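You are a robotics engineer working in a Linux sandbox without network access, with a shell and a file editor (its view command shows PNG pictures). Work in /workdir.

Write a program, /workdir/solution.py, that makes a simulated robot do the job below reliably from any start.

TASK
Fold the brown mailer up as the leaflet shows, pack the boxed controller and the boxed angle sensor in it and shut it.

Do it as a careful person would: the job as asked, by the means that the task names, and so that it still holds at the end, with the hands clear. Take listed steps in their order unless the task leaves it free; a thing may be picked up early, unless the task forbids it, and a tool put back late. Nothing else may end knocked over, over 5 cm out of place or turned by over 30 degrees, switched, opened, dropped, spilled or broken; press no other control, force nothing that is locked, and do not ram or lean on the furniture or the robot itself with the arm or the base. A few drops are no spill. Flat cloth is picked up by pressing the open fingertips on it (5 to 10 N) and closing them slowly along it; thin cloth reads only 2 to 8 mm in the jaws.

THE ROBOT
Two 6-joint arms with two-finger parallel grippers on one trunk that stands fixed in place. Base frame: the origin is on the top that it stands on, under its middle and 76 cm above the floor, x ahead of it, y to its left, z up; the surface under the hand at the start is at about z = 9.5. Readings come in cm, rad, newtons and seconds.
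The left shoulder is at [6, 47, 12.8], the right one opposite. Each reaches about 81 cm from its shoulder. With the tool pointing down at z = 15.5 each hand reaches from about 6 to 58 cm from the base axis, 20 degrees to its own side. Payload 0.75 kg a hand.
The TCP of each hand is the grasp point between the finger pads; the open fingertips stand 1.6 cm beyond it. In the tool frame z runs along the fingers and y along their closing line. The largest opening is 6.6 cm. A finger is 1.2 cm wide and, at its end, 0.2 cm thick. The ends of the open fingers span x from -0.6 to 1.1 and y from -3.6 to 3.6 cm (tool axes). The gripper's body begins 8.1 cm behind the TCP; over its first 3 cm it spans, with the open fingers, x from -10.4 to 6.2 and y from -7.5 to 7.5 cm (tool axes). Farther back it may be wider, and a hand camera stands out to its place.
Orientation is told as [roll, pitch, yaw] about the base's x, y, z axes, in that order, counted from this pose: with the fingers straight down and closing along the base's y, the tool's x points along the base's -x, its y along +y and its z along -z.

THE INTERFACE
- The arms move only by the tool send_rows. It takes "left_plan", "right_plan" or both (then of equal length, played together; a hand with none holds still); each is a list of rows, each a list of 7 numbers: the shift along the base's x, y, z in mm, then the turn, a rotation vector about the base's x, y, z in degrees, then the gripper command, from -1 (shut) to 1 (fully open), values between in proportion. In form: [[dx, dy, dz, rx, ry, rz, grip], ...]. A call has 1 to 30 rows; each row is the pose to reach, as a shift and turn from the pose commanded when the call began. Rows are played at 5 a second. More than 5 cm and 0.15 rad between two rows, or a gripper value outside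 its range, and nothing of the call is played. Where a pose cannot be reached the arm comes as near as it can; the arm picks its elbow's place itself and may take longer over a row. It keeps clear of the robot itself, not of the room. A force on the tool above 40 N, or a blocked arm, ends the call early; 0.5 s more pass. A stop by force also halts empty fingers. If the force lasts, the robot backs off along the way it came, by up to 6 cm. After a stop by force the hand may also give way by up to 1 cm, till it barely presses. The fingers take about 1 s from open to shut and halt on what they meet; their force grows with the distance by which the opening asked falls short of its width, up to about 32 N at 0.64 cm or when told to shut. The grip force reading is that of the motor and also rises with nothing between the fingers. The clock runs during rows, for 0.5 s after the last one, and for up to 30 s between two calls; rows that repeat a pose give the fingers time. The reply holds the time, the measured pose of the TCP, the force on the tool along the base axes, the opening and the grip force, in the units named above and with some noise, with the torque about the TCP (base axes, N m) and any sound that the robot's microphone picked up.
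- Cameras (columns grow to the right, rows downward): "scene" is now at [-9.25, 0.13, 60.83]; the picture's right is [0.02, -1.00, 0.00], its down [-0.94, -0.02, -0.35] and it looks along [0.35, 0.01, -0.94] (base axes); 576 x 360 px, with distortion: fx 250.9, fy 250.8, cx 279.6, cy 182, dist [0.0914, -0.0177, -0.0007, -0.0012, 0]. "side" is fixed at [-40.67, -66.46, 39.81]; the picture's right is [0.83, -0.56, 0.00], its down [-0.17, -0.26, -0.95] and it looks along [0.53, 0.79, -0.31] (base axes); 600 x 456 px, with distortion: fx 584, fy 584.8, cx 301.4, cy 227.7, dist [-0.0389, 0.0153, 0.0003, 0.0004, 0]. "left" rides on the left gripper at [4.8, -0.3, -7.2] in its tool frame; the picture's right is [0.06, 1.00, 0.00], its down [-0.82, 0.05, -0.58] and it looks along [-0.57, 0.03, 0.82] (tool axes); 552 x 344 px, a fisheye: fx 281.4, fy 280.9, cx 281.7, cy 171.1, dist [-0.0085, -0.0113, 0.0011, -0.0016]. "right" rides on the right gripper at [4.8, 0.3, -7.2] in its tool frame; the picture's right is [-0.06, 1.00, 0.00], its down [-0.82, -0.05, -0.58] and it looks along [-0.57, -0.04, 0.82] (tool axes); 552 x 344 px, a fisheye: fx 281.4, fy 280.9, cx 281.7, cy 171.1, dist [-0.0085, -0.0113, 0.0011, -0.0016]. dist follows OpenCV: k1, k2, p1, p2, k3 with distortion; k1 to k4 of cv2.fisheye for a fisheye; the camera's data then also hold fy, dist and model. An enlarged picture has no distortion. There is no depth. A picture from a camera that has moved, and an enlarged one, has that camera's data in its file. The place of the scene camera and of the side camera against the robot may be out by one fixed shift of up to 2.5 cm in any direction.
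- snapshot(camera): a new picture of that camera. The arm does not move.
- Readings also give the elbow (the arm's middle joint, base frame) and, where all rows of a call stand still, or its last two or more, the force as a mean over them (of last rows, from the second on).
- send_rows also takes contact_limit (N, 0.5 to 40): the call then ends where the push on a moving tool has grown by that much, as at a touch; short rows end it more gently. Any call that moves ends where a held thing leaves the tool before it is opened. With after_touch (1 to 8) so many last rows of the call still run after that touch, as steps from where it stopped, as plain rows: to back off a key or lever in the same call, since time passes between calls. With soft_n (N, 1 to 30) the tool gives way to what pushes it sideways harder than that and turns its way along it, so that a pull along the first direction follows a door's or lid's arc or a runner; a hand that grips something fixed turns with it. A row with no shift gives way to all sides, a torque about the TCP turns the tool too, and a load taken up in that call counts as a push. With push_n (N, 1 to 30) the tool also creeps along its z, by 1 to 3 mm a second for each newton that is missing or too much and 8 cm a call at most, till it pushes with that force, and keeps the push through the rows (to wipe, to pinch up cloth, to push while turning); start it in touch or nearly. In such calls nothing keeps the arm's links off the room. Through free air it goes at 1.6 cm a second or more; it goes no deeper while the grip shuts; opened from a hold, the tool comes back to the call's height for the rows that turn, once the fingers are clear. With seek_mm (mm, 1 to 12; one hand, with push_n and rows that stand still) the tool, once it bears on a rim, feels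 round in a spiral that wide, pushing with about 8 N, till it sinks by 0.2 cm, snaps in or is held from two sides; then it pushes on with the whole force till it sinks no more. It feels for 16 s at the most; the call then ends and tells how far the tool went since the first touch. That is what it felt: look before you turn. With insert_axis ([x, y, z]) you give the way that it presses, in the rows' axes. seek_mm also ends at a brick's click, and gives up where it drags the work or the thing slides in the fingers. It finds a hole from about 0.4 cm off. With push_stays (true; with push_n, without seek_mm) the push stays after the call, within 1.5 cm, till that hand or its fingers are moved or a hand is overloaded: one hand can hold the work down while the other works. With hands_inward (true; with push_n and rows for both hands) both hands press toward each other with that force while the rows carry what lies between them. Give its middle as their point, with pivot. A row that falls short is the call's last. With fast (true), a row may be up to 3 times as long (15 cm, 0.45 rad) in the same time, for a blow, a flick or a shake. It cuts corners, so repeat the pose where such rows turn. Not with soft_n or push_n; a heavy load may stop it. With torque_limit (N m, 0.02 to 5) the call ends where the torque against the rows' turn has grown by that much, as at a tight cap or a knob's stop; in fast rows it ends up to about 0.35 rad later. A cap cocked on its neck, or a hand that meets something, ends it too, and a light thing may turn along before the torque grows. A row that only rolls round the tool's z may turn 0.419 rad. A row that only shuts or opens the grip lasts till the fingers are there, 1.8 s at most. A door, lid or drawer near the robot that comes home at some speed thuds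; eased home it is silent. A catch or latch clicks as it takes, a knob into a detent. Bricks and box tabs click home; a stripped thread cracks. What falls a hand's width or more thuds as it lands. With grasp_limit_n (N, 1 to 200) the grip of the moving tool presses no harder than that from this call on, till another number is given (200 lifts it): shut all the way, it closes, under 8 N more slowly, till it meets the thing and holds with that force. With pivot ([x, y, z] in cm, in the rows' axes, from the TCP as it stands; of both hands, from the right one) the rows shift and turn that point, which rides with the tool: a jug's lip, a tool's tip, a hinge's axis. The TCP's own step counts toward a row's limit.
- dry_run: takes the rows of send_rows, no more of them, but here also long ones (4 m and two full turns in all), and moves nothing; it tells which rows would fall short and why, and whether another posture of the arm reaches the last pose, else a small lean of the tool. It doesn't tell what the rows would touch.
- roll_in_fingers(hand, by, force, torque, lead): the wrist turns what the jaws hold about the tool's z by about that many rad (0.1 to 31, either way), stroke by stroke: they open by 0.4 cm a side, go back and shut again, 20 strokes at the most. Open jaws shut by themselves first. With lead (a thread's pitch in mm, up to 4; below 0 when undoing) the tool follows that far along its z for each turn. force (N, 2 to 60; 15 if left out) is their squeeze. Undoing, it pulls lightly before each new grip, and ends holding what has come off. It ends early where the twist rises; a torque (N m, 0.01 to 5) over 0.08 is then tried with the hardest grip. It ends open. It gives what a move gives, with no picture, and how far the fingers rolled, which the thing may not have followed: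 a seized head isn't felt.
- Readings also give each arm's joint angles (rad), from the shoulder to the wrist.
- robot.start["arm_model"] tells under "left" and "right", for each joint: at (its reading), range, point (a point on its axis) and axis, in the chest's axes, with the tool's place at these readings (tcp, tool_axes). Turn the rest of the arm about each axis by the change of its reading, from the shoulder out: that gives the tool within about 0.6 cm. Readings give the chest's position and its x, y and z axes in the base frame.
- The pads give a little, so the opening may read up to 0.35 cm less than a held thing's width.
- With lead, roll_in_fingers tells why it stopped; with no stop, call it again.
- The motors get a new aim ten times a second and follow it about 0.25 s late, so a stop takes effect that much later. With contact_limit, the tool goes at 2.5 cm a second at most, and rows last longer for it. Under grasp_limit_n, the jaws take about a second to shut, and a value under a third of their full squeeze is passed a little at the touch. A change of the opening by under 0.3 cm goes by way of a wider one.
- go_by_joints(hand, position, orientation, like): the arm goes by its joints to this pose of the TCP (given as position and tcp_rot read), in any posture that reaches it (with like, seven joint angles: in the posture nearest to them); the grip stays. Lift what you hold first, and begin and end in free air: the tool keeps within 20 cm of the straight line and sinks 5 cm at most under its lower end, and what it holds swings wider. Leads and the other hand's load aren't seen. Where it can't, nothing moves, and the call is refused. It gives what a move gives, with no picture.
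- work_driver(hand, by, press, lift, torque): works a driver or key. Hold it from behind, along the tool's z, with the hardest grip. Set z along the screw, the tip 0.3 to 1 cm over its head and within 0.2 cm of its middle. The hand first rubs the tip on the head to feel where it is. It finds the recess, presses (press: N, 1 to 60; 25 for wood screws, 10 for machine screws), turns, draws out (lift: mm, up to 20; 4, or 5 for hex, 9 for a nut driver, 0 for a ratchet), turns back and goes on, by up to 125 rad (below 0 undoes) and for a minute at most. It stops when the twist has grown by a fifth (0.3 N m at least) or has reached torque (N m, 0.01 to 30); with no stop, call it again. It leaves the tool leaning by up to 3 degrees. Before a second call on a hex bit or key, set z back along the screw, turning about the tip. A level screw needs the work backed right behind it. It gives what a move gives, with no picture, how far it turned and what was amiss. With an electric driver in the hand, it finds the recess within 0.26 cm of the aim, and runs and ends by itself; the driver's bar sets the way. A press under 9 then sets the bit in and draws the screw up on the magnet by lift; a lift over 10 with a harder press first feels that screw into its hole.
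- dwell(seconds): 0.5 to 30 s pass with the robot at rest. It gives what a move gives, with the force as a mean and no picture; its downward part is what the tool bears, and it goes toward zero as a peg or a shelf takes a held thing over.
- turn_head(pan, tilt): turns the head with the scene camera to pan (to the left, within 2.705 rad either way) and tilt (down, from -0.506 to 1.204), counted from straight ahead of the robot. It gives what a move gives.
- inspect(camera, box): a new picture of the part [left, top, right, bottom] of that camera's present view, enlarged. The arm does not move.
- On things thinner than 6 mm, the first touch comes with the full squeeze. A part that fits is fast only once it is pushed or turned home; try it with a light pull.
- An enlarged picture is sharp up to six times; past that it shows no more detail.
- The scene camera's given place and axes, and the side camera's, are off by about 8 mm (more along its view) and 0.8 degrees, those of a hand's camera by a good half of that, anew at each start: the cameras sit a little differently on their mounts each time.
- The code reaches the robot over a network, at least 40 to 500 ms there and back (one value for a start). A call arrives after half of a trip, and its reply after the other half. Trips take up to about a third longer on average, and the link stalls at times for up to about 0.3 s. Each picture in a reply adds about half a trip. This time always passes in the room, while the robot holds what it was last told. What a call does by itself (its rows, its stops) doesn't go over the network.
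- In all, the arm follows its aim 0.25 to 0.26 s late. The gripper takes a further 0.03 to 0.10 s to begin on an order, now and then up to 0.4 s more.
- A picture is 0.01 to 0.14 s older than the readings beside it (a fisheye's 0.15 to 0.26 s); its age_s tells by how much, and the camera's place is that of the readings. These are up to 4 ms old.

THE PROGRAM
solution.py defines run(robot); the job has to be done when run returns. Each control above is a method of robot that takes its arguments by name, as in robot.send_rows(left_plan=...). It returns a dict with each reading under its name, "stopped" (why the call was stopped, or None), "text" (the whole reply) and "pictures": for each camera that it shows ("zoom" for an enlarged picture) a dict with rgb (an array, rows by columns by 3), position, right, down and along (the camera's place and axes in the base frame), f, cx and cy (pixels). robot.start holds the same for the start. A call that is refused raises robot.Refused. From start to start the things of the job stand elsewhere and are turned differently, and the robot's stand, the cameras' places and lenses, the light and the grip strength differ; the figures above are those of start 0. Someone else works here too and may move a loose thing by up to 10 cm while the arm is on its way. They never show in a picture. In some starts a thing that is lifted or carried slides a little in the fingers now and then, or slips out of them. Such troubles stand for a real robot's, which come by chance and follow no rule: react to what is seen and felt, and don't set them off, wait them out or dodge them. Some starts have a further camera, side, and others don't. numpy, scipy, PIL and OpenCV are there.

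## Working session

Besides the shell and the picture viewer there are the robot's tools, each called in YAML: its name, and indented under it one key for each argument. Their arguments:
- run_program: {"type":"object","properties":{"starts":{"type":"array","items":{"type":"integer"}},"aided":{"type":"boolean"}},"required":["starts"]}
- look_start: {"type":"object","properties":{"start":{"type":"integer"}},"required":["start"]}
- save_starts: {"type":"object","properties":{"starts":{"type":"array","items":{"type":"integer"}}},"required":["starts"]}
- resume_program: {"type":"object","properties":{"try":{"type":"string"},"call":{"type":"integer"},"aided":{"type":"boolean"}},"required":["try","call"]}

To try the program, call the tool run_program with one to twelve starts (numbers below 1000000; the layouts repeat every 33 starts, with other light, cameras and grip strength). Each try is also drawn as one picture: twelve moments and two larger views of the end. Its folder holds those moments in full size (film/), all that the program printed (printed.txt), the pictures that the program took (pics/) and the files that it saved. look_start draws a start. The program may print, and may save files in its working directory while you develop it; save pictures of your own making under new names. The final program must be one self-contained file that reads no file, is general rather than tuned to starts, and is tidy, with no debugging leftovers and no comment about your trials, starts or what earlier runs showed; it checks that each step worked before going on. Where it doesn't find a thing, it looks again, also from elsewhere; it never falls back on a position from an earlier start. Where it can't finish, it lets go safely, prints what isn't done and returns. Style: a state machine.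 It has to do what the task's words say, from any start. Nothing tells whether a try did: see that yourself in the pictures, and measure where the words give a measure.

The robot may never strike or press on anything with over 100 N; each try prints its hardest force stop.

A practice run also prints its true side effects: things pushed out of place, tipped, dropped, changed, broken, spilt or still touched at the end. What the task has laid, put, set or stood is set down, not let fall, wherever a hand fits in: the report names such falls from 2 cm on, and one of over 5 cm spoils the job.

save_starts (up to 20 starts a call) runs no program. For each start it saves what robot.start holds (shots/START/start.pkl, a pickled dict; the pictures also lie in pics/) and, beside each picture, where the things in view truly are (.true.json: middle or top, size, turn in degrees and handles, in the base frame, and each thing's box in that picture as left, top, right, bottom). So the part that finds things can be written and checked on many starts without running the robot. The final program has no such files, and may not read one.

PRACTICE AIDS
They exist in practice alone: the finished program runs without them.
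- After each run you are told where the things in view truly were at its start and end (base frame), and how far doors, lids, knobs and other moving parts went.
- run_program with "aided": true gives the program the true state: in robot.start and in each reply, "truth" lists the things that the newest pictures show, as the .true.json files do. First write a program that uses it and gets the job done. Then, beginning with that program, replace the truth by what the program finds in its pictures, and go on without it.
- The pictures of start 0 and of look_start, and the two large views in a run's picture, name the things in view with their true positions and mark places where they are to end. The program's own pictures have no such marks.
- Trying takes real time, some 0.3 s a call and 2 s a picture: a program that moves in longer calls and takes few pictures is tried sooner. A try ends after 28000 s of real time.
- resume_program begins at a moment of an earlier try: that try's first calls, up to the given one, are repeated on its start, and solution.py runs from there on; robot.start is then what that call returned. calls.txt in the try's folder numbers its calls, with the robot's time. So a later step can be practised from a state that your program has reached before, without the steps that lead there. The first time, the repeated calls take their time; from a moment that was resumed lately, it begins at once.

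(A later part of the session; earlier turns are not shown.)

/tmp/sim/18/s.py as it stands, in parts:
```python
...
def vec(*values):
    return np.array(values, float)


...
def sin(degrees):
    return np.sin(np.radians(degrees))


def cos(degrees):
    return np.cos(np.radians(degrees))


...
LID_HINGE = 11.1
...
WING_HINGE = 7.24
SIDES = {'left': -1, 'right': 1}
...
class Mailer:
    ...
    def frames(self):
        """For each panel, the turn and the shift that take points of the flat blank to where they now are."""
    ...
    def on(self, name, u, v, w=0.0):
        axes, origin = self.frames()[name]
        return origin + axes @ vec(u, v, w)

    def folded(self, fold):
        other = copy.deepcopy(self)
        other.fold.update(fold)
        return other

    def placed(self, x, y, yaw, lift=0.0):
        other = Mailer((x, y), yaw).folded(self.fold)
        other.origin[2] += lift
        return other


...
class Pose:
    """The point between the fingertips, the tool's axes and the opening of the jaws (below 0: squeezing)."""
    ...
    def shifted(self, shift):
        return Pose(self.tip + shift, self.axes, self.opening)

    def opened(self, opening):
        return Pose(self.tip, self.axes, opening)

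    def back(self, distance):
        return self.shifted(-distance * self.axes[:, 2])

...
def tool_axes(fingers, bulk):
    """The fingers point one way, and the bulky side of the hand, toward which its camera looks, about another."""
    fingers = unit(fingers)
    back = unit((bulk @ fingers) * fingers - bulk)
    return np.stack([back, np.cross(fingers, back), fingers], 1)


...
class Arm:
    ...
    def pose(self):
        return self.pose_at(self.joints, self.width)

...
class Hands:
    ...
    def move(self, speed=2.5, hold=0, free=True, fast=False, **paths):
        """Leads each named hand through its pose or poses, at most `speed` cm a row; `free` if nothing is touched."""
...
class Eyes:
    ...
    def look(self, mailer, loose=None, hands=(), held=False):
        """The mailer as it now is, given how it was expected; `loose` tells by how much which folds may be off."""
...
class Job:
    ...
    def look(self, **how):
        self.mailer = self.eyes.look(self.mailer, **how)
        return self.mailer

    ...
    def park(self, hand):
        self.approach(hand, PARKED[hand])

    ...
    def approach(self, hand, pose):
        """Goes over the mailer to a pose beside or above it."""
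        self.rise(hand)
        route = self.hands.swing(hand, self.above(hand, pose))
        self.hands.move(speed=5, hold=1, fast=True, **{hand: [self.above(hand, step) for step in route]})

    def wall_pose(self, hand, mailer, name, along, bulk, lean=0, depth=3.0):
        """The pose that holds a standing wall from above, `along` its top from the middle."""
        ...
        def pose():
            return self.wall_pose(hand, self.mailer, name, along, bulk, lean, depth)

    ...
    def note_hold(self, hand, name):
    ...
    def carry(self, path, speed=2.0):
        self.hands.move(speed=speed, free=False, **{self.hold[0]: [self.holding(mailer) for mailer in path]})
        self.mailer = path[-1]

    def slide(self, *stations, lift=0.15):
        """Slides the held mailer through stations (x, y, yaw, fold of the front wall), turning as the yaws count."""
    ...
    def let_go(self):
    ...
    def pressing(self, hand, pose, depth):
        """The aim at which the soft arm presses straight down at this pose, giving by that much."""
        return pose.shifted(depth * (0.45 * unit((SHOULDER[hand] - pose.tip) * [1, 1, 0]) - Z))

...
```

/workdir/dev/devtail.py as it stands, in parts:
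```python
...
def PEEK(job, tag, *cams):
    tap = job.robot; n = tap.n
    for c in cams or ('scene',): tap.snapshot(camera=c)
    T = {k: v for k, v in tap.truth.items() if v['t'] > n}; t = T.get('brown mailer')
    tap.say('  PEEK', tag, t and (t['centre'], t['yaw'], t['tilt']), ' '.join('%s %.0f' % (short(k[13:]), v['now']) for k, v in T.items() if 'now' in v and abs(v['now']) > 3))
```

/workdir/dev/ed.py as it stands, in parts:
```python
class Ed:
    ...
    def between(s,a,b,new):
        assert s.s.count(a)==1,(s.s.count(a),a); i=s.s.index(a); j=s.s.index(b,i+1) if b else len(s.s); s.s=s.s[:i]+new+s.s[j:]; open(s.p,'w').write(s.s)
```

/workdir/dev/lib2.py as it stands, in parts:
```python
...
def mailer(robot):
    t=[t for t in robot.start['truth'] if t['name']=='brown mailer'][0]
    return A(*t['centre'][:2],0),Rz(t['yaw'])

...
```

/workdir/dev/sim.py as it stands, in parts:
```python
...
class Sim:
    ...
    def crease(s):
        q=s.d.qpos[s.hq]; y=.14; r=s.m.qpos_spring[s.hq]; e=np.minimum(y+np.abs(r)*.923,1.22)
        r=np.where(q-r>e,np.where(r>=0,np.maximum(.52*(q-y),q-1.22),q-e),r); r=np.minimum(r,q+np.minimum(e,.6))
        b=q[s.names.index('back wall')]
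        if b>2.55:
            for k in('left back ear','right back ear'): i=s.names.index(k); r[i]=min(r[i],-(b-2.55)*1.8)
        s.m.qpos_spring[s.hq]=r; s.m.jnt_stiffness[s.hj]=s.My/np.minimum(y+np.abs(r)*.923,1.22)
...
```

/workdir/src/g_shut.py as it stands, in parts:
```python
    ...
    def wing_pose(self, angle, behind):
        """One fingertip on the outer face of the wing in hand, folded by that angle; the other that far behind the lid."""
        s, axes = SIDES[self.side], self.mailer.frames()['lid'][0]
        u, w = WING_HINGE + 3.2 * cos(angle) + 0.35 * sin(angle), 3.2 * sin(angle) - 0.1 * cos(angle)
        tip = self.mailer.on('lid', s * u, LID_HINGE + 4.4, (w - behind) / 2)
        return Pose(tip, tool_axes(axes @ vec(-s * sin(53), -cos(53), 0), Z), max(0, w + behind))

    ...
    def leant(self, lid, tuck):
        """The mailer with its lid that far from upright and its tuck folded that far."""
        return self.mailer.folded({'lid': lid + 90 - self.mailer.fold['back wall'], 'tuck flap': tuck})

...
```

```bash
cd /workdir && cat dev/sim.py dev/par.sh dev/fr.py dev/tr.py dev/build.py dev/f.sh
```

```text
"""local replica: python3 dev/sim.py START [START...] runs solution.py, writes /tmp/sim/*.png"""
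import sys,pickle,os,json,glob,time,itertools,copy
import numpy as np,mujoco,cv2
from scipy.spatial import ConvexHull
from scipy.spatial.transform import Rotation as Rot
sys.path.insert(0,'/workdir/dev')
from geo import *
exec(open('/workdir/dev/lib0.py').read().split('class Bot')[0]); exec(open('/workdir/dev/kin.py').read())
from cam import proj
EDGES=dict(enumerate([-7.8,-8.6,-8.8,-7.8,-7.4,-12.8,-7,-7.6,-6.8,-8.6,-12.2,-9.2,-12.2,-12.4,-8.2,-14.2,-8.2,-9,-10.6,-12.2,-9.2,-8.6,-8.6,-6.8,-7.2,-7.2,-8.6,-12.2,-8.6,-7.8,-8.6,-8.4,-7.2])); MY=1.2; LAY={11:(26,7),20:(26,7),24:(26,7),32:(26,7),15:(22,3),5:(23,-2),10:(23,-2),12:(23,-2),13:(23,-2),19:(23,-2),27:(23,-2)}
def S(a): return ' '.join('%.6g'%x for x in np.ravel(a))
def box(x,y,z): return np.array(list(itertools.product(x,y,z)),float)
def finger(s):
    return np.array([(c+x*w,s*y,z+.02) for z,c,w,ys in ((0,.42,.5,(0,.17)),(-2.62,.45,1.0,(0,1.3)),(-3.7,.4,1.5,(.3,1.9)),(-5.8,.3,2.4,(.48,2.5)),(-8.7,0,2.0,(.7,2.65))) for y in ys for x in(-1,1)])
HAND={'rail':np.r_[box((-2.1,2.1),(-7.5,7.5),(-8.7,-11.5)),box((-3.3,3.3),(-2,2),(-11,-11.5))],'eye':box((2,6.2),(-.8,.8),(-8.7,-10.7)),
      'motor':box((-3.6,1.6),(-1.5,1.5),(-11.5,-15)),'d405':np.array([(x,y,z) for x,z in((-3.6,-12),(-3.6,-15),(-6.7,-15.3),(-10.9,-13.2),(-10,-10.6)) for y in(-2.3,2.3)])}
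def ab(k): return ''.join(w[0] for w in k.split()).upper()+'i'*('wing' in k) if k in [p[0] for p in PANELS] else k.replace('left ','l').replace('right ','r').replace('finger','f').replace('boxed ','')
class Sim:
    class Refused(Exception): pass
    def __init__(s,n,pose=None,angles=None,seed=0,err=1):
        st=s.start=pickle.load(open('/workdir/shots/%d/start.pkl'%n,'rb')); T={}
        for f in glob.glob('/workdir/shots/%d/pics/*.true.json'%n):
            t=json.load(open(f)); T.update({x['name']:x for x in (t if isinstance(t,list) else t['things'])})
        s.L={}; s.meshes={}; s.n=n; s.frames=[]; s.hits={}
        def mesh(name,P,attr):
            s.meshes[name]=np.asarray(P,float)/100; return '<geom name="%s" type="mesh" mesh="%s" %s/>'%(name,name,attr)
        card='contype="1" conaffinity="3" density="225" friction="0.45" rgba=".75 .58 .38 1"'
        def slab(name,poly,o):
            return mesh(name,[(u-o[0],v-o[1],z) for u,v in poly for z in(-.1,.1)],card)
        def kids(par,o):
            x=''
            for nm,p,piv,ax,poly in PANELS:
                if p!=par: continue
                P=np.array(poly); L=np.ptp(P[np.abs((P-piv)@[ax[1],ax[0]])<1e-6]@ax)/100
                x+='<body name="%s" pos="%s"><joint name="%s" axis="%s" stiffness="%g" damping="%g" frictionloss="%g" armature="2e-5" range="-1.6 %g"/>%s%s</body>'%(nm,S(np.r_[np.subtract(piv,o),0]/100),nm,S([*ax,0]),MY*L/.14,0.04*L,0.1*MY*L,1.9 if 'top' in nm else 3.05,slab(nm,poly,piv),kids(nm,piv)); s.L[nm]=L
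            return x
        m=T['brown mailer']; c,yaw=(m['centre'],m['yaw']) if pose is None else (pose[:2],pose[2])
        w='<body name="floor" pos="%s" euler="0 0 %g"><freejoint/>%s%s</body>'%(S([c[0]/100,c[1]/100,.001]),np.radians(yaw),slab('floor',FLOOR,(0,0)),kids(None,(0,0)))
        for nm,col in (('boxed controller','.1 .1 .6'),('boxed angle sensor','.9 .8 .1')):
            t=T[nm]; h=np.array(t['size'])/2
            w+='<body name="%s" pos="%s" euler="0 0 %g"><freejoint/>%s</body>'%(nm,S(np.array([*t['centre'][:2],h[2]])/100),np.radians(t['yaw']),mesh(nm,box(*[(-a,a) for a in h]),'contype="1" conaffinity="3" density="600" friction="0.5" rgba="%s 1"'%col))
        cyl=lambda a,b,r:np.array([np.array(p)+r*A(np.cos(t),np.sin(t),0) for p in(a,b) for t in np.arange(10)*np.pi/5])
        lg=LAY.get(n,(27,-2)); lf=EDGES[n]+45
        fx='contype="4" conaffinity="0" rgba=".3 .3 .4 1" margin="0" gap="0.01"'
        w+=mesh('postfoot',cyl((0,0,.4),(0,0,5),4.5),fx)+mesh('postclamp',cyl((0,0,5),(0,0,11),3.8),fx)+mesh('post',cyl((0,0,10),(-11,0,58),2.2),fx)
        w+=mesh('lbase',cyl((6,47,.4),(6,47,2),10),fx)+mesh('lbase2',cyl((6,47,2),(6,47,15),6.5),fx)+mesh('shelf',box((lg[0]-2,55),(-45,lg[1]+1),(8,9.5)),fx)+mesh('shelfleg',cyl((*lg,0),(*lg,8),1.2),fx)
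        w+=mesh('leaflet',[(x,y,z) for x,z in((lf,0),(lf+12,26.5),(lf+19,0)) for y in(12,52)],fx)
        act=''
        for h in SH:
            sg=SG[h]; ar='contype="2" conaffinity="7" rgba=".25 .25 .25 1" mass="0.05"'
            rod=lambda a,b,r:np.array([np.array(p)+r*np.array(d) for p in(a,b) for d in np.r_[np.eye(3),-np.eye(3),box((-1,1),(-1,1),(-1,1))*.577]])
            J=lambda i,ax:'<joint name="%s%d" axis="%s" armature="%g" damping="%g"/>'%(h,i,S(ax),[.3,.5,.4,.05,.05,.02][i],[14,70,60,3,10,3][i])
            hand=''.join(mesh(h+' '+k,P,ar+' margin="0" gap="0.006"') for k,P in HAND.items())
            for f in(1,-1): hand+='<body gravcomp="1"><joint name="%sf%d" type="slide" axis="0 %d 0" range="0 0.033" armature="0.3" damping="40"/>%s</body>'%(h,f,f,mesh(h+' finger%d'%f,finger(f),ar+' friction="0.9" priority="1" condim="4"'))
            w+=('<body gravcomp="1" pos="%s">%s<inertial pos="0 0 0" mass=".1" diaginertia="1e-3 1e-3 1e-3"/><body gravcomp="1">%s%s<body gravcomp="1" pos=".06 0 .3" euler="0 -1.570796 0">%s%s<body gravcomp="1" pos=".3 0 0">%s%s<body gravcomp="1">%s%s<body gravcomp="1" name="%s" pos=".216 0 0" euler="0 1.570796 0">%s%s</body></body></body></body></body></body>'
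               %(S(SH[h]/100),J(0,[0,0,sg]),J(1,[0,1,0]),mesh(h+' upper',rod((0,0,12),(3,0,30),2.5),ar),J(2,[0,1,0]),mesh(h+' fore',rod((0,0,0),(20,0,0),2.5),ar),J(3,[sg,0,0]),mesh(h+' roll',rod((-9,0,0),(0,0,0),3),ar),J(4,[0,1,0]),mesh(h+' wrist',rod((0,0,0),(5,0,0),3.0),ar),h,J(5,[0,0,sg]),hand))
            act+=''.join('<position joint="%s%d" kp="%g"/>'%(h,i,k) for i,k in enumerate((140,700,600,30,100,30)))+''.join('<position joint="%sf%d" kp="5000" forcerange="-32 32"/>'%(h,f) for f in(1,-1))
        xml='<mujoco><compiler angle="radian" autolimits="true"/><option timestep="0.0025" integrator="implicitfast" cone="elliptic" impratio="10" noslip_iterations="0" tolerance="1e-6"><flag multiccd="enable"/></option><default><geom solref="0.005 1" solimp="0.98 0.995 0.001"/></default><asset>%s</asset><worldbody><geom name="table" type="box" size=".5 .8 .02" pos="EDGE 0 -.02" contype="3" conaffinity="3" friction="0.45"/>%s</worldbody><actuator>%s</actuator><equality>%s</equality></mujoco>'%(''.join('<mesh name="%s" vertex="%s"/>'%(k,S(v)) for k,v in s.meshes.items()),w,act,''.join('<weld name="w%s" body1="%s" body2="floor" active="false" solref="0.006 1" torquescale="1" solimp="0.95 0.99 0.001"/><joint joint1="%sf1" joint2="%sf-1"/>'%(h,h,h,h) for h in SH))
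        m=s.m=mujoco.MjModel.from_xml_string(xml.replace('EDGE',str(.5+EDGES.get(n,-11)/100))); d=s.d=mujoco.MjData(m)
        s.names=[p[0] for p in PANELS]; s.hq=np.array([m.joint(k).qposadr[0] for k in s.names]); s.hj=np.array([m.joint(k).id for k in s.names]); s.My=np.array([MY*s.L[k] for k in s.names])
        s.aq={h:np.array([m.joint('%s%d'%(h,i)).qposadr[0] for i in range(6)]) for h in SH}; s.ac={'left':0,'right':8}
        s.cmd={}; s.g={h:1. for h in SH}; s.qc={}; s.qp={}; s.lim={h:32 for h in SH}; s.r=dict(st); s.r['text']=''; s.rng=np.random.default_rng(seed*100+n)
        s.zero={}; s.mount={k:(s.rng.normal(0,.35*err*(2.5 if k=='scene' else 1),3),rv(np.radians(s.rng.normal(0,.4*err,3)))) for k in('left','right','scene')}; s.sound=''
        for h in SH:
            w=np.r_[0,0,0,np.radians(s.rng.normal(0,2.2*err,3))]; p,R=fk(h,ik(h,A(20,-15*SG[h],10),R0)); q=ik(h,p,R)
            Jm=np.array([(fk(h,q+1e-4*e)[0]-p)/1e-4 for e in np.eye(6)]).T; w[:3]=-np.linalg.solve(Jm[:,:3],Jm@w+s.rng.normal(0,.3*err,3)); s.zero[h]=w
            q=jq(st,h); d.qpos[s.aq[h]]=q+w; s.qc[h]=q.copy(); s.qp[h]=q.copy(); s.cmd[h]=fk(h,q)
            for f in(1,-1): d.qpos[m.joint('%sf%d'%(h,f)).qposadr[0]]=.033
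        for k,a in (angles or {}).items(): i=m.joint(k).qposadr[0]; d.qpos[i]=m.qpos_spring[i]=np.radians(a)
        s.hull={}
        for g in range(1,m.ngeom):
            k=m.geom_dataid[g]; V=m.mesh_vert[m.mesh_vertadr[k]:][:m.mesh_vertnum[k]].astype(float); H=ConvexHull(V); s.hull[g]=(V,H.simplices,H.equations)
        s.gn=[m.geom(g).name for g in range(m.ngeom)]; s.watch=np.array([[s.watched(a,b) for b in s.gn] for a in s.gn]); s.f1={h:m.joint(h+'f1').qposadr[0] for h in SH}
        s.own={h:np.array([k.startswith(h) and k not in s.names for k in s.gn]) for h in SH}
        s.Ff={h:np.zeros(3) for h in SH}; s.locked=set(); s.peak=0; s.step(0.05); st['truth']=s.truth()
    def crease(s):
        q=s.d.qpos[s.hq]; y=.14; r=s.m.qpos_spring[s.hq]; e=np.minimum(y+np.abs(r)*.923,1.22)
        r=np.where(q-r>e,np.where(r>=0,np.maximum(.52*(q-y),q-1.22),q-e),r); r=np.minimum(r,q+np.minimum(e,.6))
        b=q[s.names.index('back wall')]
        if b>2.55:
            for k in('left back ear','right back ear'): i=s.names.index(k); r[i]=min(r[i],-(b-2.55)*1.8)
        s.m.qpos_spring[s.hq]=r; s.m.jnt_stiffness[s.hj]=s.My/np.minimum(y+np.abs(r)*.923,1.22)
    def play(s,h,qc):
        p,R,e,w=fk(h,s.qp[h],True); r=np.hypot(*(0.5*(p+w)-SH[h])[:2])
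        c,w=A(0,0.5*r,4.5,-1.5,3,0)*1e-3,A(3,5+0.27*r,8.5,2.5,4,3)*1e-3
        s.qp[h]=np.clip(s.qp[h],qc+c-w,qc+c+w); return s.qp[h]
    def step(s,T,to=None):
        m,d=s.m,s.d; n=max(1,int(round(T/0.02))); fr={h:s.qc[h].copy() for h in SH}
        for i in range(n):
            for h in SH:
                if to and h in to: s.qc[h]=fr[h]+(to[h]-fr[h])*(i+1)/n
                k=s.ac[h]; d.ctrl[k:k+6]=s.play(h,s.qc[h])+s.zero[h]; now=d.qpos[s.f1[h]]
                want=0.0165*(s.g[h]+1)-(0.007 if s.g[h]<-0.99 else 0); cur=d.ctrl[k+6] if d.time>0 else want
                d.ctrl[k+6:k+8]=max(cur+np.clip(want-cur,-.0007,.0007),now-(3 if d.eq_active[m.equality('w'+h).id] else s.lim[h])/5000); s.weld(h,want,now)
            for j in range(2):
                mujoco.mj_step(m,d,4); s.crease()
            for h in SH: s.Ff[h]=0.7*s.Ff[h]+0.3*s.force1(h)
            if i%5: continue
            a=s.angles()
            for sd in('left','right'):
                t=a[sd+' outer wall']+a[sd+' wall top']+a[sd+' inner wall']
                if t>250:
                    b=d.body(sd+' inner wall'); tip=b.xpos+b.xmat.reshape(3,3)@A(.0603*SG[sd],0,0); f=d.body('floor'); l=f.xmat.reshape(3,3).T@(tip-f.xpos); e=SG[sd]*.0763-l[0]
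                    if abs(e)<.0015 and sd not in s.locked: s.locked.add(sd); s.sound='a click'
                    if sd in s.locked:
                        for k,v in((' outer wall',90),(' wall top',90),(' inner wall',90)): jt=m.joint(sd+k); jt.range[:]=np.radians([v-.7,v+.7])
                        for k in('front wall','back wall'): m.joint(k).range[0]=max(m.joint(k).range[0],np.radians(min(84.5,a[k]+1)))
            G=d.contact.geom; D=d.contact.dist
            for j in np.nonzero(s.watch[G[:,0],G[:,1]])[0]:
                k=(s.gn[G[j,0]],s.gn[G[j,1]]); E=s.hits.setdefault(k,[])
                if not E or d.time-E[-1][2]>1.5: E.append([9,d.time,0])
                E[-1][0]=min(E[-1][0],D[j]*100); E[-1][2]=d.time
    def watched(s,a,b):
        isr=lambda x:x.split()[0] in SH and x not in s.names
        if not(isr(a) or isr(b)) or (isr(a) and isr(b) and a.split()[0]==b.split()[0]): return False
        if ('finger' in a or 'finger' in b) and not(isr(a) and isr(b)) and not any(x.startswith(('post','lbase','shelf','leaf')) for x in(a,b)): return False
        return not('left upper' in(a,b) and 'lbase2' in(a,b))
    def angles(s): return dict(zip(s.names,np.degrees(s.d.qpos[s.hq]).round(1)))
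    def truth(s):
        o=[]
        for nm,b in(('brown mailer','floor'),('boxed controller',)*2,('boxed angle sensor',)*2):
            B=s.d.body(b); R=B.xmat.reshape(3,3)
            o.append(dict(name=nm,centre=(B.xpos*100).round(1).tolist(),yaw=round(float(np.degrees(np.arctan2(R[1,0],R[0,0]))),1),tilt=round(float(np.degrees(np.arccos(min(1,R[2,2])))))))
        return o+[dict(name='brown mailer '+k,now=float(v)) for k,v in s.angles().items()]
    def force(s,h): return s.Ff[h]
    def weld(s,h,want,now):
        m,d=s.m,s.d; e=m.equality('w'+h).id
        if want>now-.001+(.0005 if d.eq_active[e] else 0) : d.eq_active[e]=0; return
        if d.eq_active[e] or now>(.0042 if want<0 and s.locked else .0017): return
        N=[{s.gn[a],s.gn[b]} for (a,b),x in zip(d.contact.geom,d.contact.dist) if x<0]
        for k in s.names:
            if any({k,h+f} in N and ({k,h+g} in N or 'outer' in k and k.split()[0] in s.locked and {k.replace('outer','inner'),h+g} in N) for f,g in((' finger1',' finger-1'),(' finger-1',' finger1'))):
                a,b=d.body(h),d.body(k); Ra,Rb=a.xmat.reshape(3,3),b.xmat.reshape(3,3); p=a.xpos-.008*Ra[:,2]
                if abs(Rb[:,2]@Ra[:,1])<.997: continue
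                m.eq_obj2id[e]=b.id; m.eq_data[e,:3]=Rb.T@(p-b.xpos); m.eq_data[e,3:6]=Ra.T@(p-a.xpos); m.eq_data[e,6:10]=np.roll(Rot.from_matrix(Ra.T@Rb).as_quat(),1); d.eq_active[e]=1
    def pinch(s,h):
        if s.d.eq_active[s.m.equality('w'+h).id]: return True
        N=[(s.gn[a],s.gn[b]) for (a,b),x in zip(s.d.contact.geom,s.d.contact.dist) if x<0]
        return all(any(h+f in p and (p[0] in s.names or p[1] in s.names) for p in N) for f in(' finger1',' finger-1'))
    def force1(s,h):
        m,d=s.m,s.d; F=np.zeros(3); f=np.zeros(6)
        G=d.contact.geom; sg=s.own[h][G[:,1]]*1.-s.own[h][G[:,0]]
        for i in np.nonzero(sg)[0]: mujoco.mj_contactForce(m,d,i,f); F+=sg[i]*d.contact.frame[i].reshape(3,3).T@f[:3]
        return F
    def out(s,stop=None,text=''):
        r=s.r; r['time_s']=round(s.d.time,2); r['stopped']=stop; r['text']=text+s.sound; s.sound=''; r['truth']=s.truth()
        for h in SH:
            q=s.d.qpos[s.aq[h]]-s.zero[h]; p,R=fk(h,q); F=s.force(h); s.peak=max(s.peak,np.linalg.norm(F))
            r[h+'_position']=p.round(2).tolist(); r[h+'_tcp_rot']=Rot.from_matrix(R@R0).as_euler('xyz').tolist(); r[h+'_joint angles']=np.insert(q,2,0).tolist()
            r[h+'_ft_force']=F.round(1).tolist(); r[h+'_torque']=[0,0,0]; r[h+'_grip_width']=round(200*s.d.qpos[s.m.joint(h+'f1').qposadr[0]],2); r[h+'_grip_width']=round(r[h+'_grip_width']+0.2*(r[h+'_grip_width']<.13 and s.pinch(h)),2); r[h+'_finger_force']=round(abs(s.d.actuator_force[s.ac[h]+6]),1)
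        return dict(r)
    def go_by_joints(s,hand,position,orientation,like=None):
        p,R=np.array(position),Rot.from_euler('xyz',orientation).as_matrix()@R0; s.cmd[hand]=(p,R)
        q=ik(hand,p,R,s.qc[hand] if like is None else np.delete(like,2)); s.step(0.3+np.abs(q-s.qc[hand]).max()/1.5,{hand:q}); s.step(0.5); return s.out()
    def send_rows(s,left_plan=None,right_plan=None,grasp_limit_n=None,push_n=None,fast=False,**k):
        P={h:np.array(pl,float) for h,pl in(('left',left_plan),('right',right_plan)) if pl is not None}; c0=dict(s.cmd)
        for h,a in P.items():
            if grasp_limit_n: s.lim[h]=min(32,grasp_limit_n)
            a=np.r_[np.zeros((1,7)),a]; Rs=[rv(np.radians(x[3:6])) for x in a]
            if len(a)>31 or np.linalg.norm(np.diff(a[:,:3],axis=0),axis=1).max()>(150 if fast else 50) or max(np.linalg.norm(logR(x@y.T)) for x,y in zip(Rs,Rs[1:]))>(.45 if fast else .15): raise s.Refused('row too long')
        stop=None; creep={h:0 for h in P}
        for i in range(len(next(iter(P.values())))):
            to={}
            for h,a in P.items():
                z=s.cmd[h][1][:,2]
                if push_n: f=-s.force(h)@z; creep[h]+=0.3 if f<0.3 else np.clip(0.02*(push_n+2-f),-.15,.15)
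                s.cmd[h]=(c0[h][0]+a[i,:3]/10+creep[h]*z,rv(np.radians(a[i,3:6]))@c0[h][1]); to[h]=ik(h,*s.cmd[h],s.qc[h]); s.g[h]=a[i,6]
            s.step(max(0.2,max(np.abs(to[h]-s.qc[h]).max() for h in to)/2),to); s.snap()
            if max(np.linalg.norm(s.force(h)) for h in SH)>45:
                stop='force'
                for h in P: s.qc[h]=s.d.qpos[s.aq[h]]-s.zero[h]; s.cmd[h]=fk(h,s.qc[h])
                break
        s.step(0.5); s.snap(); return s.out(stop)
    def snap(s):
        B=s.d.body('floor'); R=B.xmat.reshape(3,3); cs=sorted({'/'.join(ab(s.gn[g]) for g in G) for G,x in zip(s.d.contact.geom,s.d.contact.dist) if x<0 and 'table' not in (s.gn[G[0]],s.gn[G[1]])})
        s.frames.append((s.d.time,s.d.geom_xpos.copy(),s.d.geom_xmat.copy(),dict(o=B.xpos*100,yaw=np.degrees(np.arctan2(R[1,0],R[0,0])),tilt=np.degrees(np.arccos(min(1,R[2,2]))),a={ab(k):v for k,v in s.angles().items()},tip={h:(s.d.body(h).xpos+s.d.body(h).xmat.reshape(3,3)@A(.004,0,0)-B.xpos)@R*100 for h in SH},F={h:s.Ff[h]@R for h in SH},c=cs)))
    def turn_head(s,**k): s.step(0.5); return s.out()
    def dwell(s,seconds): s.step(min(seconds,1)); return s.out()
    def camera(s,name):
        c={k:v for k,v in s.start['pictures'][name].items() if k!='rgb'}; H,W=s.start['pictures'][name]['rgb'].shape[:2]; sh,ro=s.mount[name]
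        if name=='scene': p,B=c['position'],np.stack([c['right'],c['down'],c['along']],1); return c,W,H,p+sh,B@ro
        mp=A(4.8,.3*SG[name],-7.2); mB=Rot.from_matrix([[-.06*SG[name],-.8167,-.574],[.9982,-.049*SG[name],-.0345*SG[name]],[0,-.575,.818]]).as_matrix(); q=s.d.qpos[s.aq[name]]
        p,R=fk(name,q-s.zero[name]); c['position']=p+R@mp; c['right'],c['down'],c['along']=(R@mB).T; p,R=fk(name,q)
        return c,W,H,p+R@(mp+sh),R@mB@ro
    def render(s,c,W,H,p,B,name):
        u,v=np.meshgrid((np.arange(W)-c['cx'])/c['f'],(np.arange(H)-c['cy'])/c.get('fy',c['f'])); k=c.get('dist')
        if c.get('model')=='fisheye':
            r=np.hypot(u,v)+1e-9; t=r.copy()
            for i in range(5): t=r/np.polyval([*k[::-1],1],np.minimum(t,1.4)**2)
            D=np.stack([u/r*np.sin(t),v/r*np.sin(t),np.cos(t)],-1)
        else:
            if k is not None: u,v=cv2.undistortPoints(np.stack([u,v],-1).reshape(-1,1,2),np.eye(3),np.array(k)).reshape(H,W,2).transpose(2,0,1)
            D=np.stack([u,v,1+0*u],-1)
        D=(D@B.T).astype(np.float32); Zb=np.where(D[...,2]<-.01,-p[2]/np.minimum(D[...,2],-.01),1e3); on=(p[0]+Zb*D[...,0]>EDGES[s.n])&(Zb<500)
        im=np.where(on[...,None],A(182,176,168),A(135,130,124)); Zb=np.where(on,Zb,1e3); cc=dict(c,position=p,right=B[:,0],down=B[:,1],along=B[:,2])
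        for g,(V,F,E) in s.hull.items():
            nm=s.gn[g]
            if nm in(name+' eye',name+' rail'): continue
            R=s.d.geom_xmat[g].reshape(3,3); o=s.d.geom_xpos[g]*100; Q=V@R.T*100+o; z=(Q-p)@B[:,2]
            if z.max()<.3: continue
            x0,y0,x1,y1=0,0,W,H
            if z.min()>.3:
                uv=proj(cc,np.r_[Q,(Q[F[:,0]]+Q[F[:,1]])/2,(Q[F[:,1]]+Q[F[:,2]])/2,(Q[F[:,0]]+Q[F[:,2]])/2]); x0,y0=np.maximum(uv.min(0).astype(int)-8,0); x1,y1=np.minimum(uv.max(0).astype(int)+9,[W,H])
            elif nm not in s.names+['floor'] and 'finger' not in nm: continue
            if x1<=x0 or y1<=y0: continue
            E=np.unique(E.round(5),axis=0); N=(E[:,:3]@R.T).astype(np.float32); dd=(N@(p-o)+E[:,3]*100).astype(np.float32); den=D[y0:y1,x0:x1]@N.T; t=-dd/np.where(den==0,1e-9,den)
            te=np.where(den<0,t,-1e9); i=te.argmax(-1); te=te.max(-1); k=(te<np.where(den>0,t,1e9).min(-1))&(te>0)&(te<Zb[y0:y1,x0:x1])
            card=nm in s.names or nm=='floor'; col=A(172,132,90) if card else 200*s.m.geom_rgba[g,:3] if 'boxed' in nm else A(190,188,180) if nm in('leaflet','shelf') else A(45,44,42)
            sh=(0.72+0.28*N[:,2]+0.08*N[:,0])*(np.where(np.abs(N@s.d.xmat[s.m.geom_bodyid[g]].reshape(3,3)[:,2])<.5,.45,1) if card else 1)
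            Zb[y0:y1,x0:x1][k]=te[k]; im[y0:y1,x0:x1][k]=sh[i[k]][:,None]*col
        return dict(c,rgb=np.clip(cv2.GaussianBlur(im,(0,0),.7)+s.rng.normal(0,1.5,im.shape),0,255).astype(np.uint8))
    def snapshot(s,camera): return dict(pictures={camera:s.render(*s.camera(camera),camera)},truth=s.truth(),text='',stopped=None)
    def inspect(s,camera,box):
        c,W,H,p,B=s.camera(camera); k=min(W/(box[2]-box[0]),H/(box[3]-box[1])); z={a:c[a] for a in('position','right','down','along')}
        z.update(f=c['f']*k,cx=(c['cx']-box[0])*k,cy=(c['cy']-box[1])*k)
        return dict(pictures=dict(zoom=s.render(z,int((box[2]-box[0])*k),int((box[3]-box[1])*k),p,B,camera)),truth=s.truth(),text='',stopped=None)
    def draw(s,fr,az=-150,el=35,at=(6,17,6),scale=7.5,size=(360,300),bare=0):
        t,X,M=fr[:3]; a,e=np.radians([az,el]); al=-A(np.cos(e)*np.cos(a),np.cos(e)*np.sin(a),np.sin(e)); ri=np.cross(al,[0,0,1]); ri/=np.linalg.norm(ri); dn=np.cross(al,ri); B=np.stack([ri,dn,al],1)
        W,H=size; im=np.full((H,W,3),225,np.uint8); Z=np.full((H,W),1e9); ID=np.zeros((H,W),int); yy,xx=np.mgrid[:H,:W]
        for g,(V,F,E) in s.hull.items():
            nm=s.m.geom(g).name
            if nm in('shelf','leaflet','lbase2','shelfleg') or nm.split()[-1] in('upper','fore')+('post','postclamp','rail','d405','motor','wrist','roll','eye')*bare: continue
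            R=M[g].reshape(3,3); P=((V@R.T+X[g])*100-at)@B*scale+[W/2,H/2,0]; N=E[:,:3]@R.T
            for f,n in zip(F,N):
                nb=n@B
                if nb[2]>-0.02: continue
                p=P[f]; x0,y0=np.maximum(p[:,:2].min(0).astype(int),0); x1,y1=np.minimum(p[:,:2].max(0).astype(int)+2,[W,H])
                if x1<=x0 or y1<=y0: continue
                mk=np.zeros((y1-y0,x1-x0),np.uint8); cv2.fillConvexPoly(mk,((p[:,:2]-[x0,y0])*16).astype(np.int32),1,8,4)
                z=np.clip(p[0,2]-(nb[0]*(xx[y0:y1,x0:x1]-p[0,0])+nb[1]*(yy[y0:y1,x0:x1]-p[0,1]))/nb[2],p[:,2].min(),p[:,2].max()); k=(mk>0)&(z<Z[y0:y1,x0:x1])
                col=s.m.geom_rgba[g,:3]*(A(1.2,1.2,2) if nm.startswith('left') and nm not in s.names else A(2,1.2,1.2) if nm.startswith('right') and nm not in s.names else 1)
                Z[y0:y1,x0:x1][k]=z[k]; ID[y0:y1,x0:x1][k]=g; im[y0:y1,x0:x1][k]=np.clip(255*col*(0.75+0.45*n@A(-.3,-.45,.84)),0,255)
        im[1:,1:][(ID[1:,1:]!=ID[:-1,1:])|(ID[1:,1:]!=ID[1:,:-1])]=40
        cv2.putText(im,'%.1f'%t,(4,16),0,0.5,(200,0,0)); return im
    def film(s,times,name='/tmp/m.png',cols=4,views=(dict(),)):
        T=np.array([f[0] for f in s.frames]); ims=[s.draw(s.frames[np.abs(T-t).argmin()],**v) for t in times for v in views]
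        while len(ims)%cols: ims.append(ims[0]*0)
        cv2.imwrite(name,np.vstack([np.hstack(ims[i:i+cols]) for i in range(0,len(ims),cols)])[...,::-1])
    def report(s):
        print('start',s.n,'t %.0f'%s.d.time,'peak %.0f'%s.peak,s.truth()[0],' '.join('%s %.0f'%(''.join(w[0] for w in k.split()).upper()+'i'*('wing' in k),v) for k,v in s.angles().items() if abs(v)>2),s.locked)
        for k,v in s.hits.items(): print('  near','/'.join(k),'; '.join('%.1f @%.0f-%.0f'%tuple(e) for e in v))
def play(n,stop=None,resume=None,state=None,X=None,pre=None,**k):
    """resume: name of a state reached in the last replica run of this start (its last occurrence, or name:index)"""
    from build import build
    D='/tmp/sim/%d'%n; os.makedirs(D,exist_ok=True); os.chdir(D); build(STOP=stop,STATE=state,OUT=D+'/s.py',X=X); G={}; exec(compile(open(D+'/s.py').read(),D+'/s.py','exec'),G); s=Sim(n,**k); s.kept=[]
    if resume:
        K=pickle.load(open('kept.pkl','rb')); nm,_,j=resume.partition(':'); i=[i for i,x in enumerate(K) if x[1]==nm][int(j or -1)]; s.kept=K[:i]; s.restore(K[i][2]); G['RESUME']=lambda r:D+'/state.pkl'
    if pre: pre(s,G)
    s.t0=s.d.time; G['run'](s); pickle.dump(s.kept,open('kept.pkl','wb')); s.report(); return s
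def _keep(s,t,name):
    m,d=s.m,s.d; s.kept.append((t,name,copy.deepcopy((d.time,d.qpos,d.qvel,d.ctrl,m.qpos_spring,m.jnt_stiffness,m.jnt_range,s.cmd,s.g,s.qc,s.qp,s.lim,s.locked,d.eq_active,m.eq_data,m.eq_obj2id))))
def _restore(s,k):
    m,d=s.m,s.d; d.time,d.qpos[:],d.qvel[:],d.ctrl[:],m.qpos_spring[:],m.jnt_stiffness[:],m.jnt_range[:],s.cmd,s.g,s.qc,s.qp,s.lim,s.locked,d.eq_active[:],m.eq_data[:],m.eq_obj2id[:]=copy.deepcopy(k); mujoco.mj_forward(m,d); s.start=dict(s.out(),pictures=s.start['pictures'])
Sim.keep=_keep; Sim.restore=_restore
if __name__=='__main__':
    kw=dict(a.split('=') for a in sys.argv[1:] if '=' in a); view={k:eval(kw.pop(k)) for k in('az','el','at','scale') if k in kw}; T=kw.pop('t',None)
    for k in('seed','err'):
        if k in kw: kw[k]=eval(kw[k])
    for n in [a for a in sys.argv[1:] if '=' not in a]:
        t=time.time(); s=play(int(n),**kw); print(''.join(l[:190]+'\n' for l in open('log.txt').read().splitlines() if l.strip(' ~^') and not l.startswith(('    ','  File')) and 'Traceback' not in l and 'resumed' not in l),end=''); s.film(np.linspace(*(eval(T) if T else (s.t0,s.d.time)),13)[1:],views=(view,)); pickle.dump((s.frames),open('frames.pkl','wb')); print('%.0f s'%(time.time()-t))
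#!/bin/bash
# par.sh "18 15" args... : replica runs two at a time -> /tmp/oN
S=$1; shift; echo $S | tr ' ' '\n' | OMP_NUM_THREADS=1 OPENBLAS_NUM_THREADS=1 xargs -P2 -I{} sh -c "python3 /workdir/dev/sim.py {} $* > /tmp/o{} 2>&1"
for n in $S; do grep "^start\|near\|EXC\|Error" /tmp/o$n | cut -c1-330; done
"""fr.py N t1,t2,.. [az= el= at= scale= az2= el2= c=] : frames of the last replica run -> /tmp/m.png"""
import sys,pickle
sys.path.insert(0,'/workdir/dev')
from sim import *
n=int(sys.argv[1]); s=Sim(n); s.frames=pickle.load(open('/tmp/sim/%d/frames.pkl'%n,'rb'))
kw={k:eval(v) for k,v in (a.split('=') for a in sys.argv[3:])}; c=kw.pop('c',3); v2={k[:-1]:kw.pop(k) for k in list(kw) if k.endswith('2')}
T=eval(sys.argv[2]) if ':' not in sys.argv[2] else np.linspace(*map(float,sys.argv[2].split(':')[:2]),int(sys.argv[2].split(':')[2]))
s.film(np.atleast_1d(T),cols=c,views=(kw,dict(kw,**v2)) if v2 else (kw,))
"""tr.py N t0 t1 step ANGLES [hand]"""
import sys,pickle,numpy as np
np.set_printoptions(precision=1,suppress=True,floatmode='fixed')
F=pickle.load(open('/tmp/sim/%s/frames.pkl'%sys.argv[1],'rb')); h=sys.argv[6] if len(sys.argv)>6 else 'left'
for f in [f for f in F if float(sys.argv[2])<=f[0]<=float(sys.argv[3])][::int(sys.argv[4])]:
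    d=f[3]; print('%.1f'%f[0],d['o'],'%.0f t%.0f'%(d['yaw'],d['tilt']),' '.join('%s %.0f'%(k,d['a'][k]) for k in sys.argv[5].split(',')),'tip',d['tip'][h],'F',d['F'][h],' '.join(c for c in d['c'] if h[0]+'f' in c or 'f1' not in c and 'f-1' not in c))
"""build.py [final] [STOP=state] [RESUME=run] [STATE=state] [OUT=path] [X=extra file]"""
import sys,glob
def build(final=False,STOP=None,RESUME=None,STATE=None,OUT='/workdir/solution.py',X=None):
    s='\n'.join(open(f).read() for f in sorted(glob.glob('/workdir/src/*.py')))
    if final: s=''.join(l for l in s.splitlines(True) if not l.strip().startswith(('SAY(','SHOW(')))
    else: s+=open('/workdir/dev/devtail.py').read()+'STOP=%r; RESUME=%r; STATE=%r\n'%(STOP,RESUME,STATE)+(open(X).read() if X else '')
    open(OUT,'w').write(s)
if __name__=='__main__': build('final' in sys.argv,**dict(a.split('=') for a in sys.argv[1:] if '=' in a))
#!/bin/bash
sed -E 's/ (LFE|LBE|RFE|RBE|LOW|LWT|LIW|ROW|RWT|RIW) (8[3-9]|9[0-6])(\/[0-9]+)?//g; s/ rot \[[^]]*\]//; s/ +/ /g; s/ tilt 0//' | cut -c1-${1:-170}
```

```bash
cd /workdir && cat dev/ed.py && python3 - <<'E'
import sys; sys.path.insert(0,'dev')
from ed import Ed
e=Ed('src/g_shut.py')
e.between("    def wing_pose(self, angle, behind):","    def leant(self",'''    def wing_pose(self, u, w, behind):
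        """One fingertip `u` outside the lid's edge and `w` before its face, the other that far behind the lid."""
        s, axes = SIDES[self.side], self.mailer.frames()['lid'][0]
        tip = self.mailer.on('lid', s * (WING_HINGE + u), LID_HINGE + 4.4, (w - behind) / 2)
        return Pose(tip, tool_axes(axes @ vec(-s * sin(53), -cos(53), 0), Z), w + behind)

    def settle(self):
        """Lets the mailer, which can swivel in the grip, stand flat again and takes the tuck anew."""
        arm = self.hands['left']
        self.hands.holder = None
        level_with = arm.aim.shifted(max(0, arm.pose.tip[2] - arm.aim.tip[2]) * Z)
        self.hands.move(free=False, hold=1, left=[level_with, level_with.opened(0.6), level_with.opened(1.6)])
        self.look(loose={'back wall': 4, 'lid': 5, 'tuck flap': 5})
        grip = self.wall_pose('left', self.mailer, 'tuck flap', 0, -1)
        self.hands.move(hold=2, free=False, left=[grip.opened(1.6), grip])
        self.note_hold('left', 'tuck flap')

    def fold_wing(self):
        """The left hand turns a wing to the right one, which sweeps it round and pinches its crease."""
        def sweeping(angle):
            return self.wing_pose(3.2 * cos(angle) + 0.35 * sin(angle), 3.2 * sin(angle) - 0.1 * cos(angle), 1.0)

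        name = f'{self.side} lid wing'
        self.slide(*([(10, 18, 0), (7.5, 18, -58)] if self.side == 'right' else [(10, 18, -30), (13, 18, 108)]), lift=0.4)
        self.settle()
        self.hands.move(speed=0.5, free=False, left=self.pressing('left', self.hands['left'].aim, 0.4))
        start = sweeping(-22)
        self.approach('right', start.back(5))
        self.hands.move(right=[start.back(5), start])
        wide = self.wing_pose(-2.3, 2.6, 0.8)
        self.hands.move(speed=0.7, free=False, right=[sweeping(angle) for angle in np.r_[-10:126:15]] + [wide])
        SHOW('swept')
        PEEK(self, 'swept', 'scene')
        self.hands.move(speed=0.5, free=False, hold=3, right=[self.wing_pose(-2.3, w, 0.1) for w in (1.8, 1.0, 0.25)])
        SHOW('pinched')
        PEEK(self, 'pinched', 'scene', 'right')
        self.hands.move(speed=0.7, free=False, right=[self.wing_pose(-2.3, 1.0, 0.4), wide] + [sweeping(angle) for angle in (115, 95, 70)]
                        + [sweeping(70).back(5)])
        self.mailer = self.mailer.folded({name: 94})
        self.look(loose={name: 8, 'lid': 4, 'back wall': 4}, hands=['right'], held=True)
        self.park('right')
        if self.side == 'right':
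            self.side = 'left'
            return 'fold_wing'
        return 'fold_tuck'

    def fold_tuck(self):
        self.slide((14, 14.5, 168), lift=0.4)
        self.settle()
        pressed = self.mailer.placed(*self.mailer.origin[:2], self.mailer.yaw, -0.4)
        self.carry([pressed.folded({'tuck flap': angle}) for angle in np.r_[0:49:4]])
        SHOW('tuck', 'left')
        PEEK(self, 'tuck', 'scene')
        self.carry([pressed.folded({'tuck flap': angle}) for angle in np.r_[48:97:4]])
        SHOW('tuck', 'left')
        PEEK(self, 'tuck', 'scene')
        self.carry([pressed.folded({'tuck flap': angle}) for angle in np.r_[92:51:-4]])
        self.let_go()
        self.look(loose={'back wall': 4, 'lid': 6, 'tuck flap': 12})
        return 'shut_lid'

''')
E
dev/par.sh "18 6" resume=turn_to_pack; cat /tmp/o6 | dev/f.sh
```

```text
class Ed:
    def __init__(s,p='/workdir/src/e_job.py'): s.p=p; s.s=open(p).read()
    def __call__(s,a,b):
        assert s.s.count(a)==1,(s.s.count(a),a); s.s=s.s.replace(a,b); open(s.p,'w').write(s.s)
    def between(s,a,b,new):
        assert s.s.count(a)==1,(s.s.count(a),a); i=s.s.index(a); j=s.s.index(b,i+1) if b else len(s.s); s.s=s.s[:i]+new+s.s[j:]; open(s.p,'w').write(s.s)
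start 18 t 459 peak 7 {'name': 'brown mailer', 'centre': [13.9, 14.6, 0.1], 'yaw': 167.4, 'tilt': 0} FW 81 BW 91 L 84 TF 93 RFE 88 RBE 89 ROW 88 RWT 85 RIW 84 RLWi 100 LFE 88 LBE 89 LOW 89 LWT 86 LIW 84 LLWi 100 {'right', 'left'}
  near left d405/right d405 1.1 @403-404; 1.1 @407-408
start 6 t 438 peak 10 {'name': 'brown mailer', 'centre': [13.9, 14.4, 0.1], 'yaw': 167.8, 'tilt': 0} FW 81 BW 91 L 82 TF 94 RFE 88 RBE 89 ROW 88 RWT 85 RIW 84 RLWi 101 LFE 88 LBE 89 LOW 89 LWT 86 LIW 84 LLWi 99 {'right', 'left'}
start 6 t 438 peak 10 {'name': 'brown mailer', 'centre': [13.9, 14.4, 0.1], 'yaw': 167.8, 'tilt': 0} FW 81 BW 91 L 82 TF 94 RLWi 101 LLWi 99 {'right', 'left'}
318 #187 STATE turn_to_pack
324 #192 look 216 0.98 at [ 9.27 10.55 0.1 ] yaw 151.4 err [0.07 0.25 0. ] 0.3 FW 81/82 BW 91/90 RW
327 #194 hold l tip [ 7.09 6.49 18.44] err [0.02 0. 0.04] F [-0. -0.1 0. ] w 0.2
335 #197 look 161 0.97 at [12. 17.01 0.1 ] yaw 20.1 err [ 0.1 0.21 -0.1 ] 0.2 tilt 1 FW 82/82 BW 90/90 
335 #197 STATE fold_wing
341 #200 look 228 0.95 at [ 7.59 18. 0.1 ] yaw -57.8 err [ 0.09 0.2 -0. ] 0.2 FW 82/82 BW 90/90
342 #201 hold l tip [11.71 20.61 18.38] err [-0.01 0. -0.02] F [-0.1 -0. -0.1] w 0.2
353 #206 swept l tip [11.5 20.76 18.32] err [-0.18 -0.02 0.32] F [-0.3 -0.1 -0. ] w 0.19
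353 #206 swept r tip [14.12 15.75 10.59] err [ 0.52 -0.2 -0.16] F [ 1.8 -4. 0.7] w 3.42
353 #207 PEEK swept ([7.3, 18.0, 0.2], -58.6, 1) FW 82 BW 91 RLWi 132
354 #208 pinched l tip [11.67 20.83 18.33] err [-0.01 0.05 0.33] F [ 0.3 0.1 -0. ] w 0.19
354 #208 pinched r tip [14.38 16.23 10.55] err [ 0.09 -0.16 -0.2 ] F [ 0.3 -3.1 -0.1] w 0.52
354 #210 PEEK pinched ([7.3, 18.0, 0.3], -58.4, 2) FW 82 BW 91 RLWi 171
358 #213 look 309 0.90 at [ 7.39 18.01 0.36] yaw -57.5 err [0.09 0.11 0.26] 0.7 FW 84/82 BW 90/91 RW
362 #215 STATE fold_wing
372 #219 look 170 0.95 at [12.87 17.84 0.1 ] yaw 108.0 err [0.07 0.24 0. ] 0.3 FW 82/82 BW 91/91 RW
374 #220 hold l tip [ 8.53 16.43 18.38] err [ 0.01 -0.01 -0.02] F [ 0.4 0.1 -0. ] w 0.2
384 #225 swept l tip [ 8.51 16.65 18.32] err [0.01 0.03 0.32] F [0.4 0.4 0. ] w 0.2
384 #225 swept r tip [11.12 11.87 10.62] err [ 0.33 -0.11 -0.12] F [ 0.9 -4. 0.3] w 3.4
384 #226 PEEK swept ([12.8, 17.9, 0.1], 108.6, 0) FW 82 BW 91 RLWi 101 LLWi 125
385 #227 pinched l tip [ 8.4 16.6 18.33] err [-0.1 -0.01 0.33] F [ 0.5 0.1 -0. ] w 0.19
385 #227 pinched r tip [10.16 11.67 10.62] err [ 0.15 -0.06 -0.13] F [ 0.4 -0.9 -0.9] w 0.55
385 #229 PEEK pinched ([12.8, 17.9, 0.2], 108.4, 1) FW 82 BW 91 RLWi 101 LLWi 169
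389 #232 look 252 0.84 at [12.78 17.89 0.73] yaw 108.1 err [-0.02 -0.01 0.63] 0.1 tilt 1 FW 83/82 BW 94/91 LLWi 100/99/
393 #234 STATE fold_tuck
398 #237 look 132 0.96 at [14.01 14.58 0.1 ] yaw 168.0 err [0.11 0.18 0. ] 0.3 FW 82/82 BW 92/91 LLWi 100/99 
399 #238 hold l tip [13.09 10.24 18.37] err [ 0. 0. -0.02] F [-0. -0.2 -0. ] w 0.19
403 #239 tuck l tip [13.44 11.92 17.36] err [-0.03 -0.13 0.27] F [ 0.3 -0.9 1. ] w 0.18
403 #240 PEEK tuck ([13.9, 14.3, 0.3], 168.0, 2) FW 82 BW 91 L 3 TF 47 RLWi 101 LLWi 99
406 #241 tuck l tip [13.64 12.68 15.39] err [0.04 0.02 0.3 ] F [0.6 0.4 2.2] w 0.18
406 #242 PEEK tuck ([13.9, 13.4, 0.1], 167.8, 0) FW 82 BW 91 L 6 TF 90 RLWi 101 LLWi 99
412 #246 look 192 0.98 at [13.94 13.74 0.1 ] yaw 168.3 err [0.04 0.24 0. ] 0.4 FW 81/82 BW 91/91 TF 43/43 LLWi 100/99 R
412 #246 STATE shut_lid
414 #249 look 195 0.98 at [13.95 13.74 0.1 ] yaw 168.3 err [0.05 0.24 0. ] 0.4 FW 82/82 BW 91/91 TF 43/43 LLWi 100/99 R
426 #255 backed l tip [14.32 14.99 13.15] err [0.13 0.13 0.04] F [0.3 2.7 3.7] w 3.79
426 #255 backed r tip [12.98 8.99 5.2 ] err [ 0.01 -0.01 0.1 ] F [-0.6 -6.4 5.7] w -0.01
426 #257 PEEK backed ([13.8, 13.5, 0.1], 167.5, 0) FW 82 BW 91 L 30 TF 90 RLWi 101 LLWi 99
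428 #258 leant l tip [14.4 14.78 10.45] err [0.29 0.28 0.04] F [0.9 5.8 6.3] w 3.88
428 #258 leant r tip [13. 8.92 5.02] err [ 0.03 -0.07 -0.09] F [-0.3 -4.4 2.7] w -0.01
428 #260 PEEK leant ([13.9, 13.4, 0.1], 167.4, 0) FW 82 BW 91 L 42 TF 116 RLWi 101 LLWi 99
431 #261 entered l tip [14.53 15.55 7.79] err [ 0.16 -0.19 0.21] F [1.2 0.1 5.4] w 4.49
431 #261 entered r tip [12.96 8.91 4.95] err [-0.01 -0.08 -0.16] F [-0.2 -2.1 0.4] w -0.01
431 #263 PEEK entered ([13.9, 13.4, 0.1], 167.5, 0) FW 82 BW 91 L 66 TF 111 RLWi 101 LLWi 99
435 #266 shut l tip [14.77 17.7 6.17] err [-0.04 -0.18 0.14] F [ 0.1 -0.4 4.5] w 6.6
435 #268 PEEK shut ([13.9, 14.1, 0.1], 167.8, 0) FW 82 BW 91 L 92 TF 87 RLWi 101 LLWi 99
437 #271 PEEK free ([13.9, 14.4, 0.1], 167.8, 0) FW 81 BW 91 L 82 TF 94 RLWi 101 LLWi 99
438 #274 PEEK later ([13.9, 14.4, 0.1], 167.8, 0) FW 81 BW 91 L 82 TF 94 RLWi 101 LLWi 99
438 #274 END done cpu 53
56 s
```

```bash
cd /workdir && python3 dev/build.py RESUME=051_start6@208
```

```text
(no output)
```

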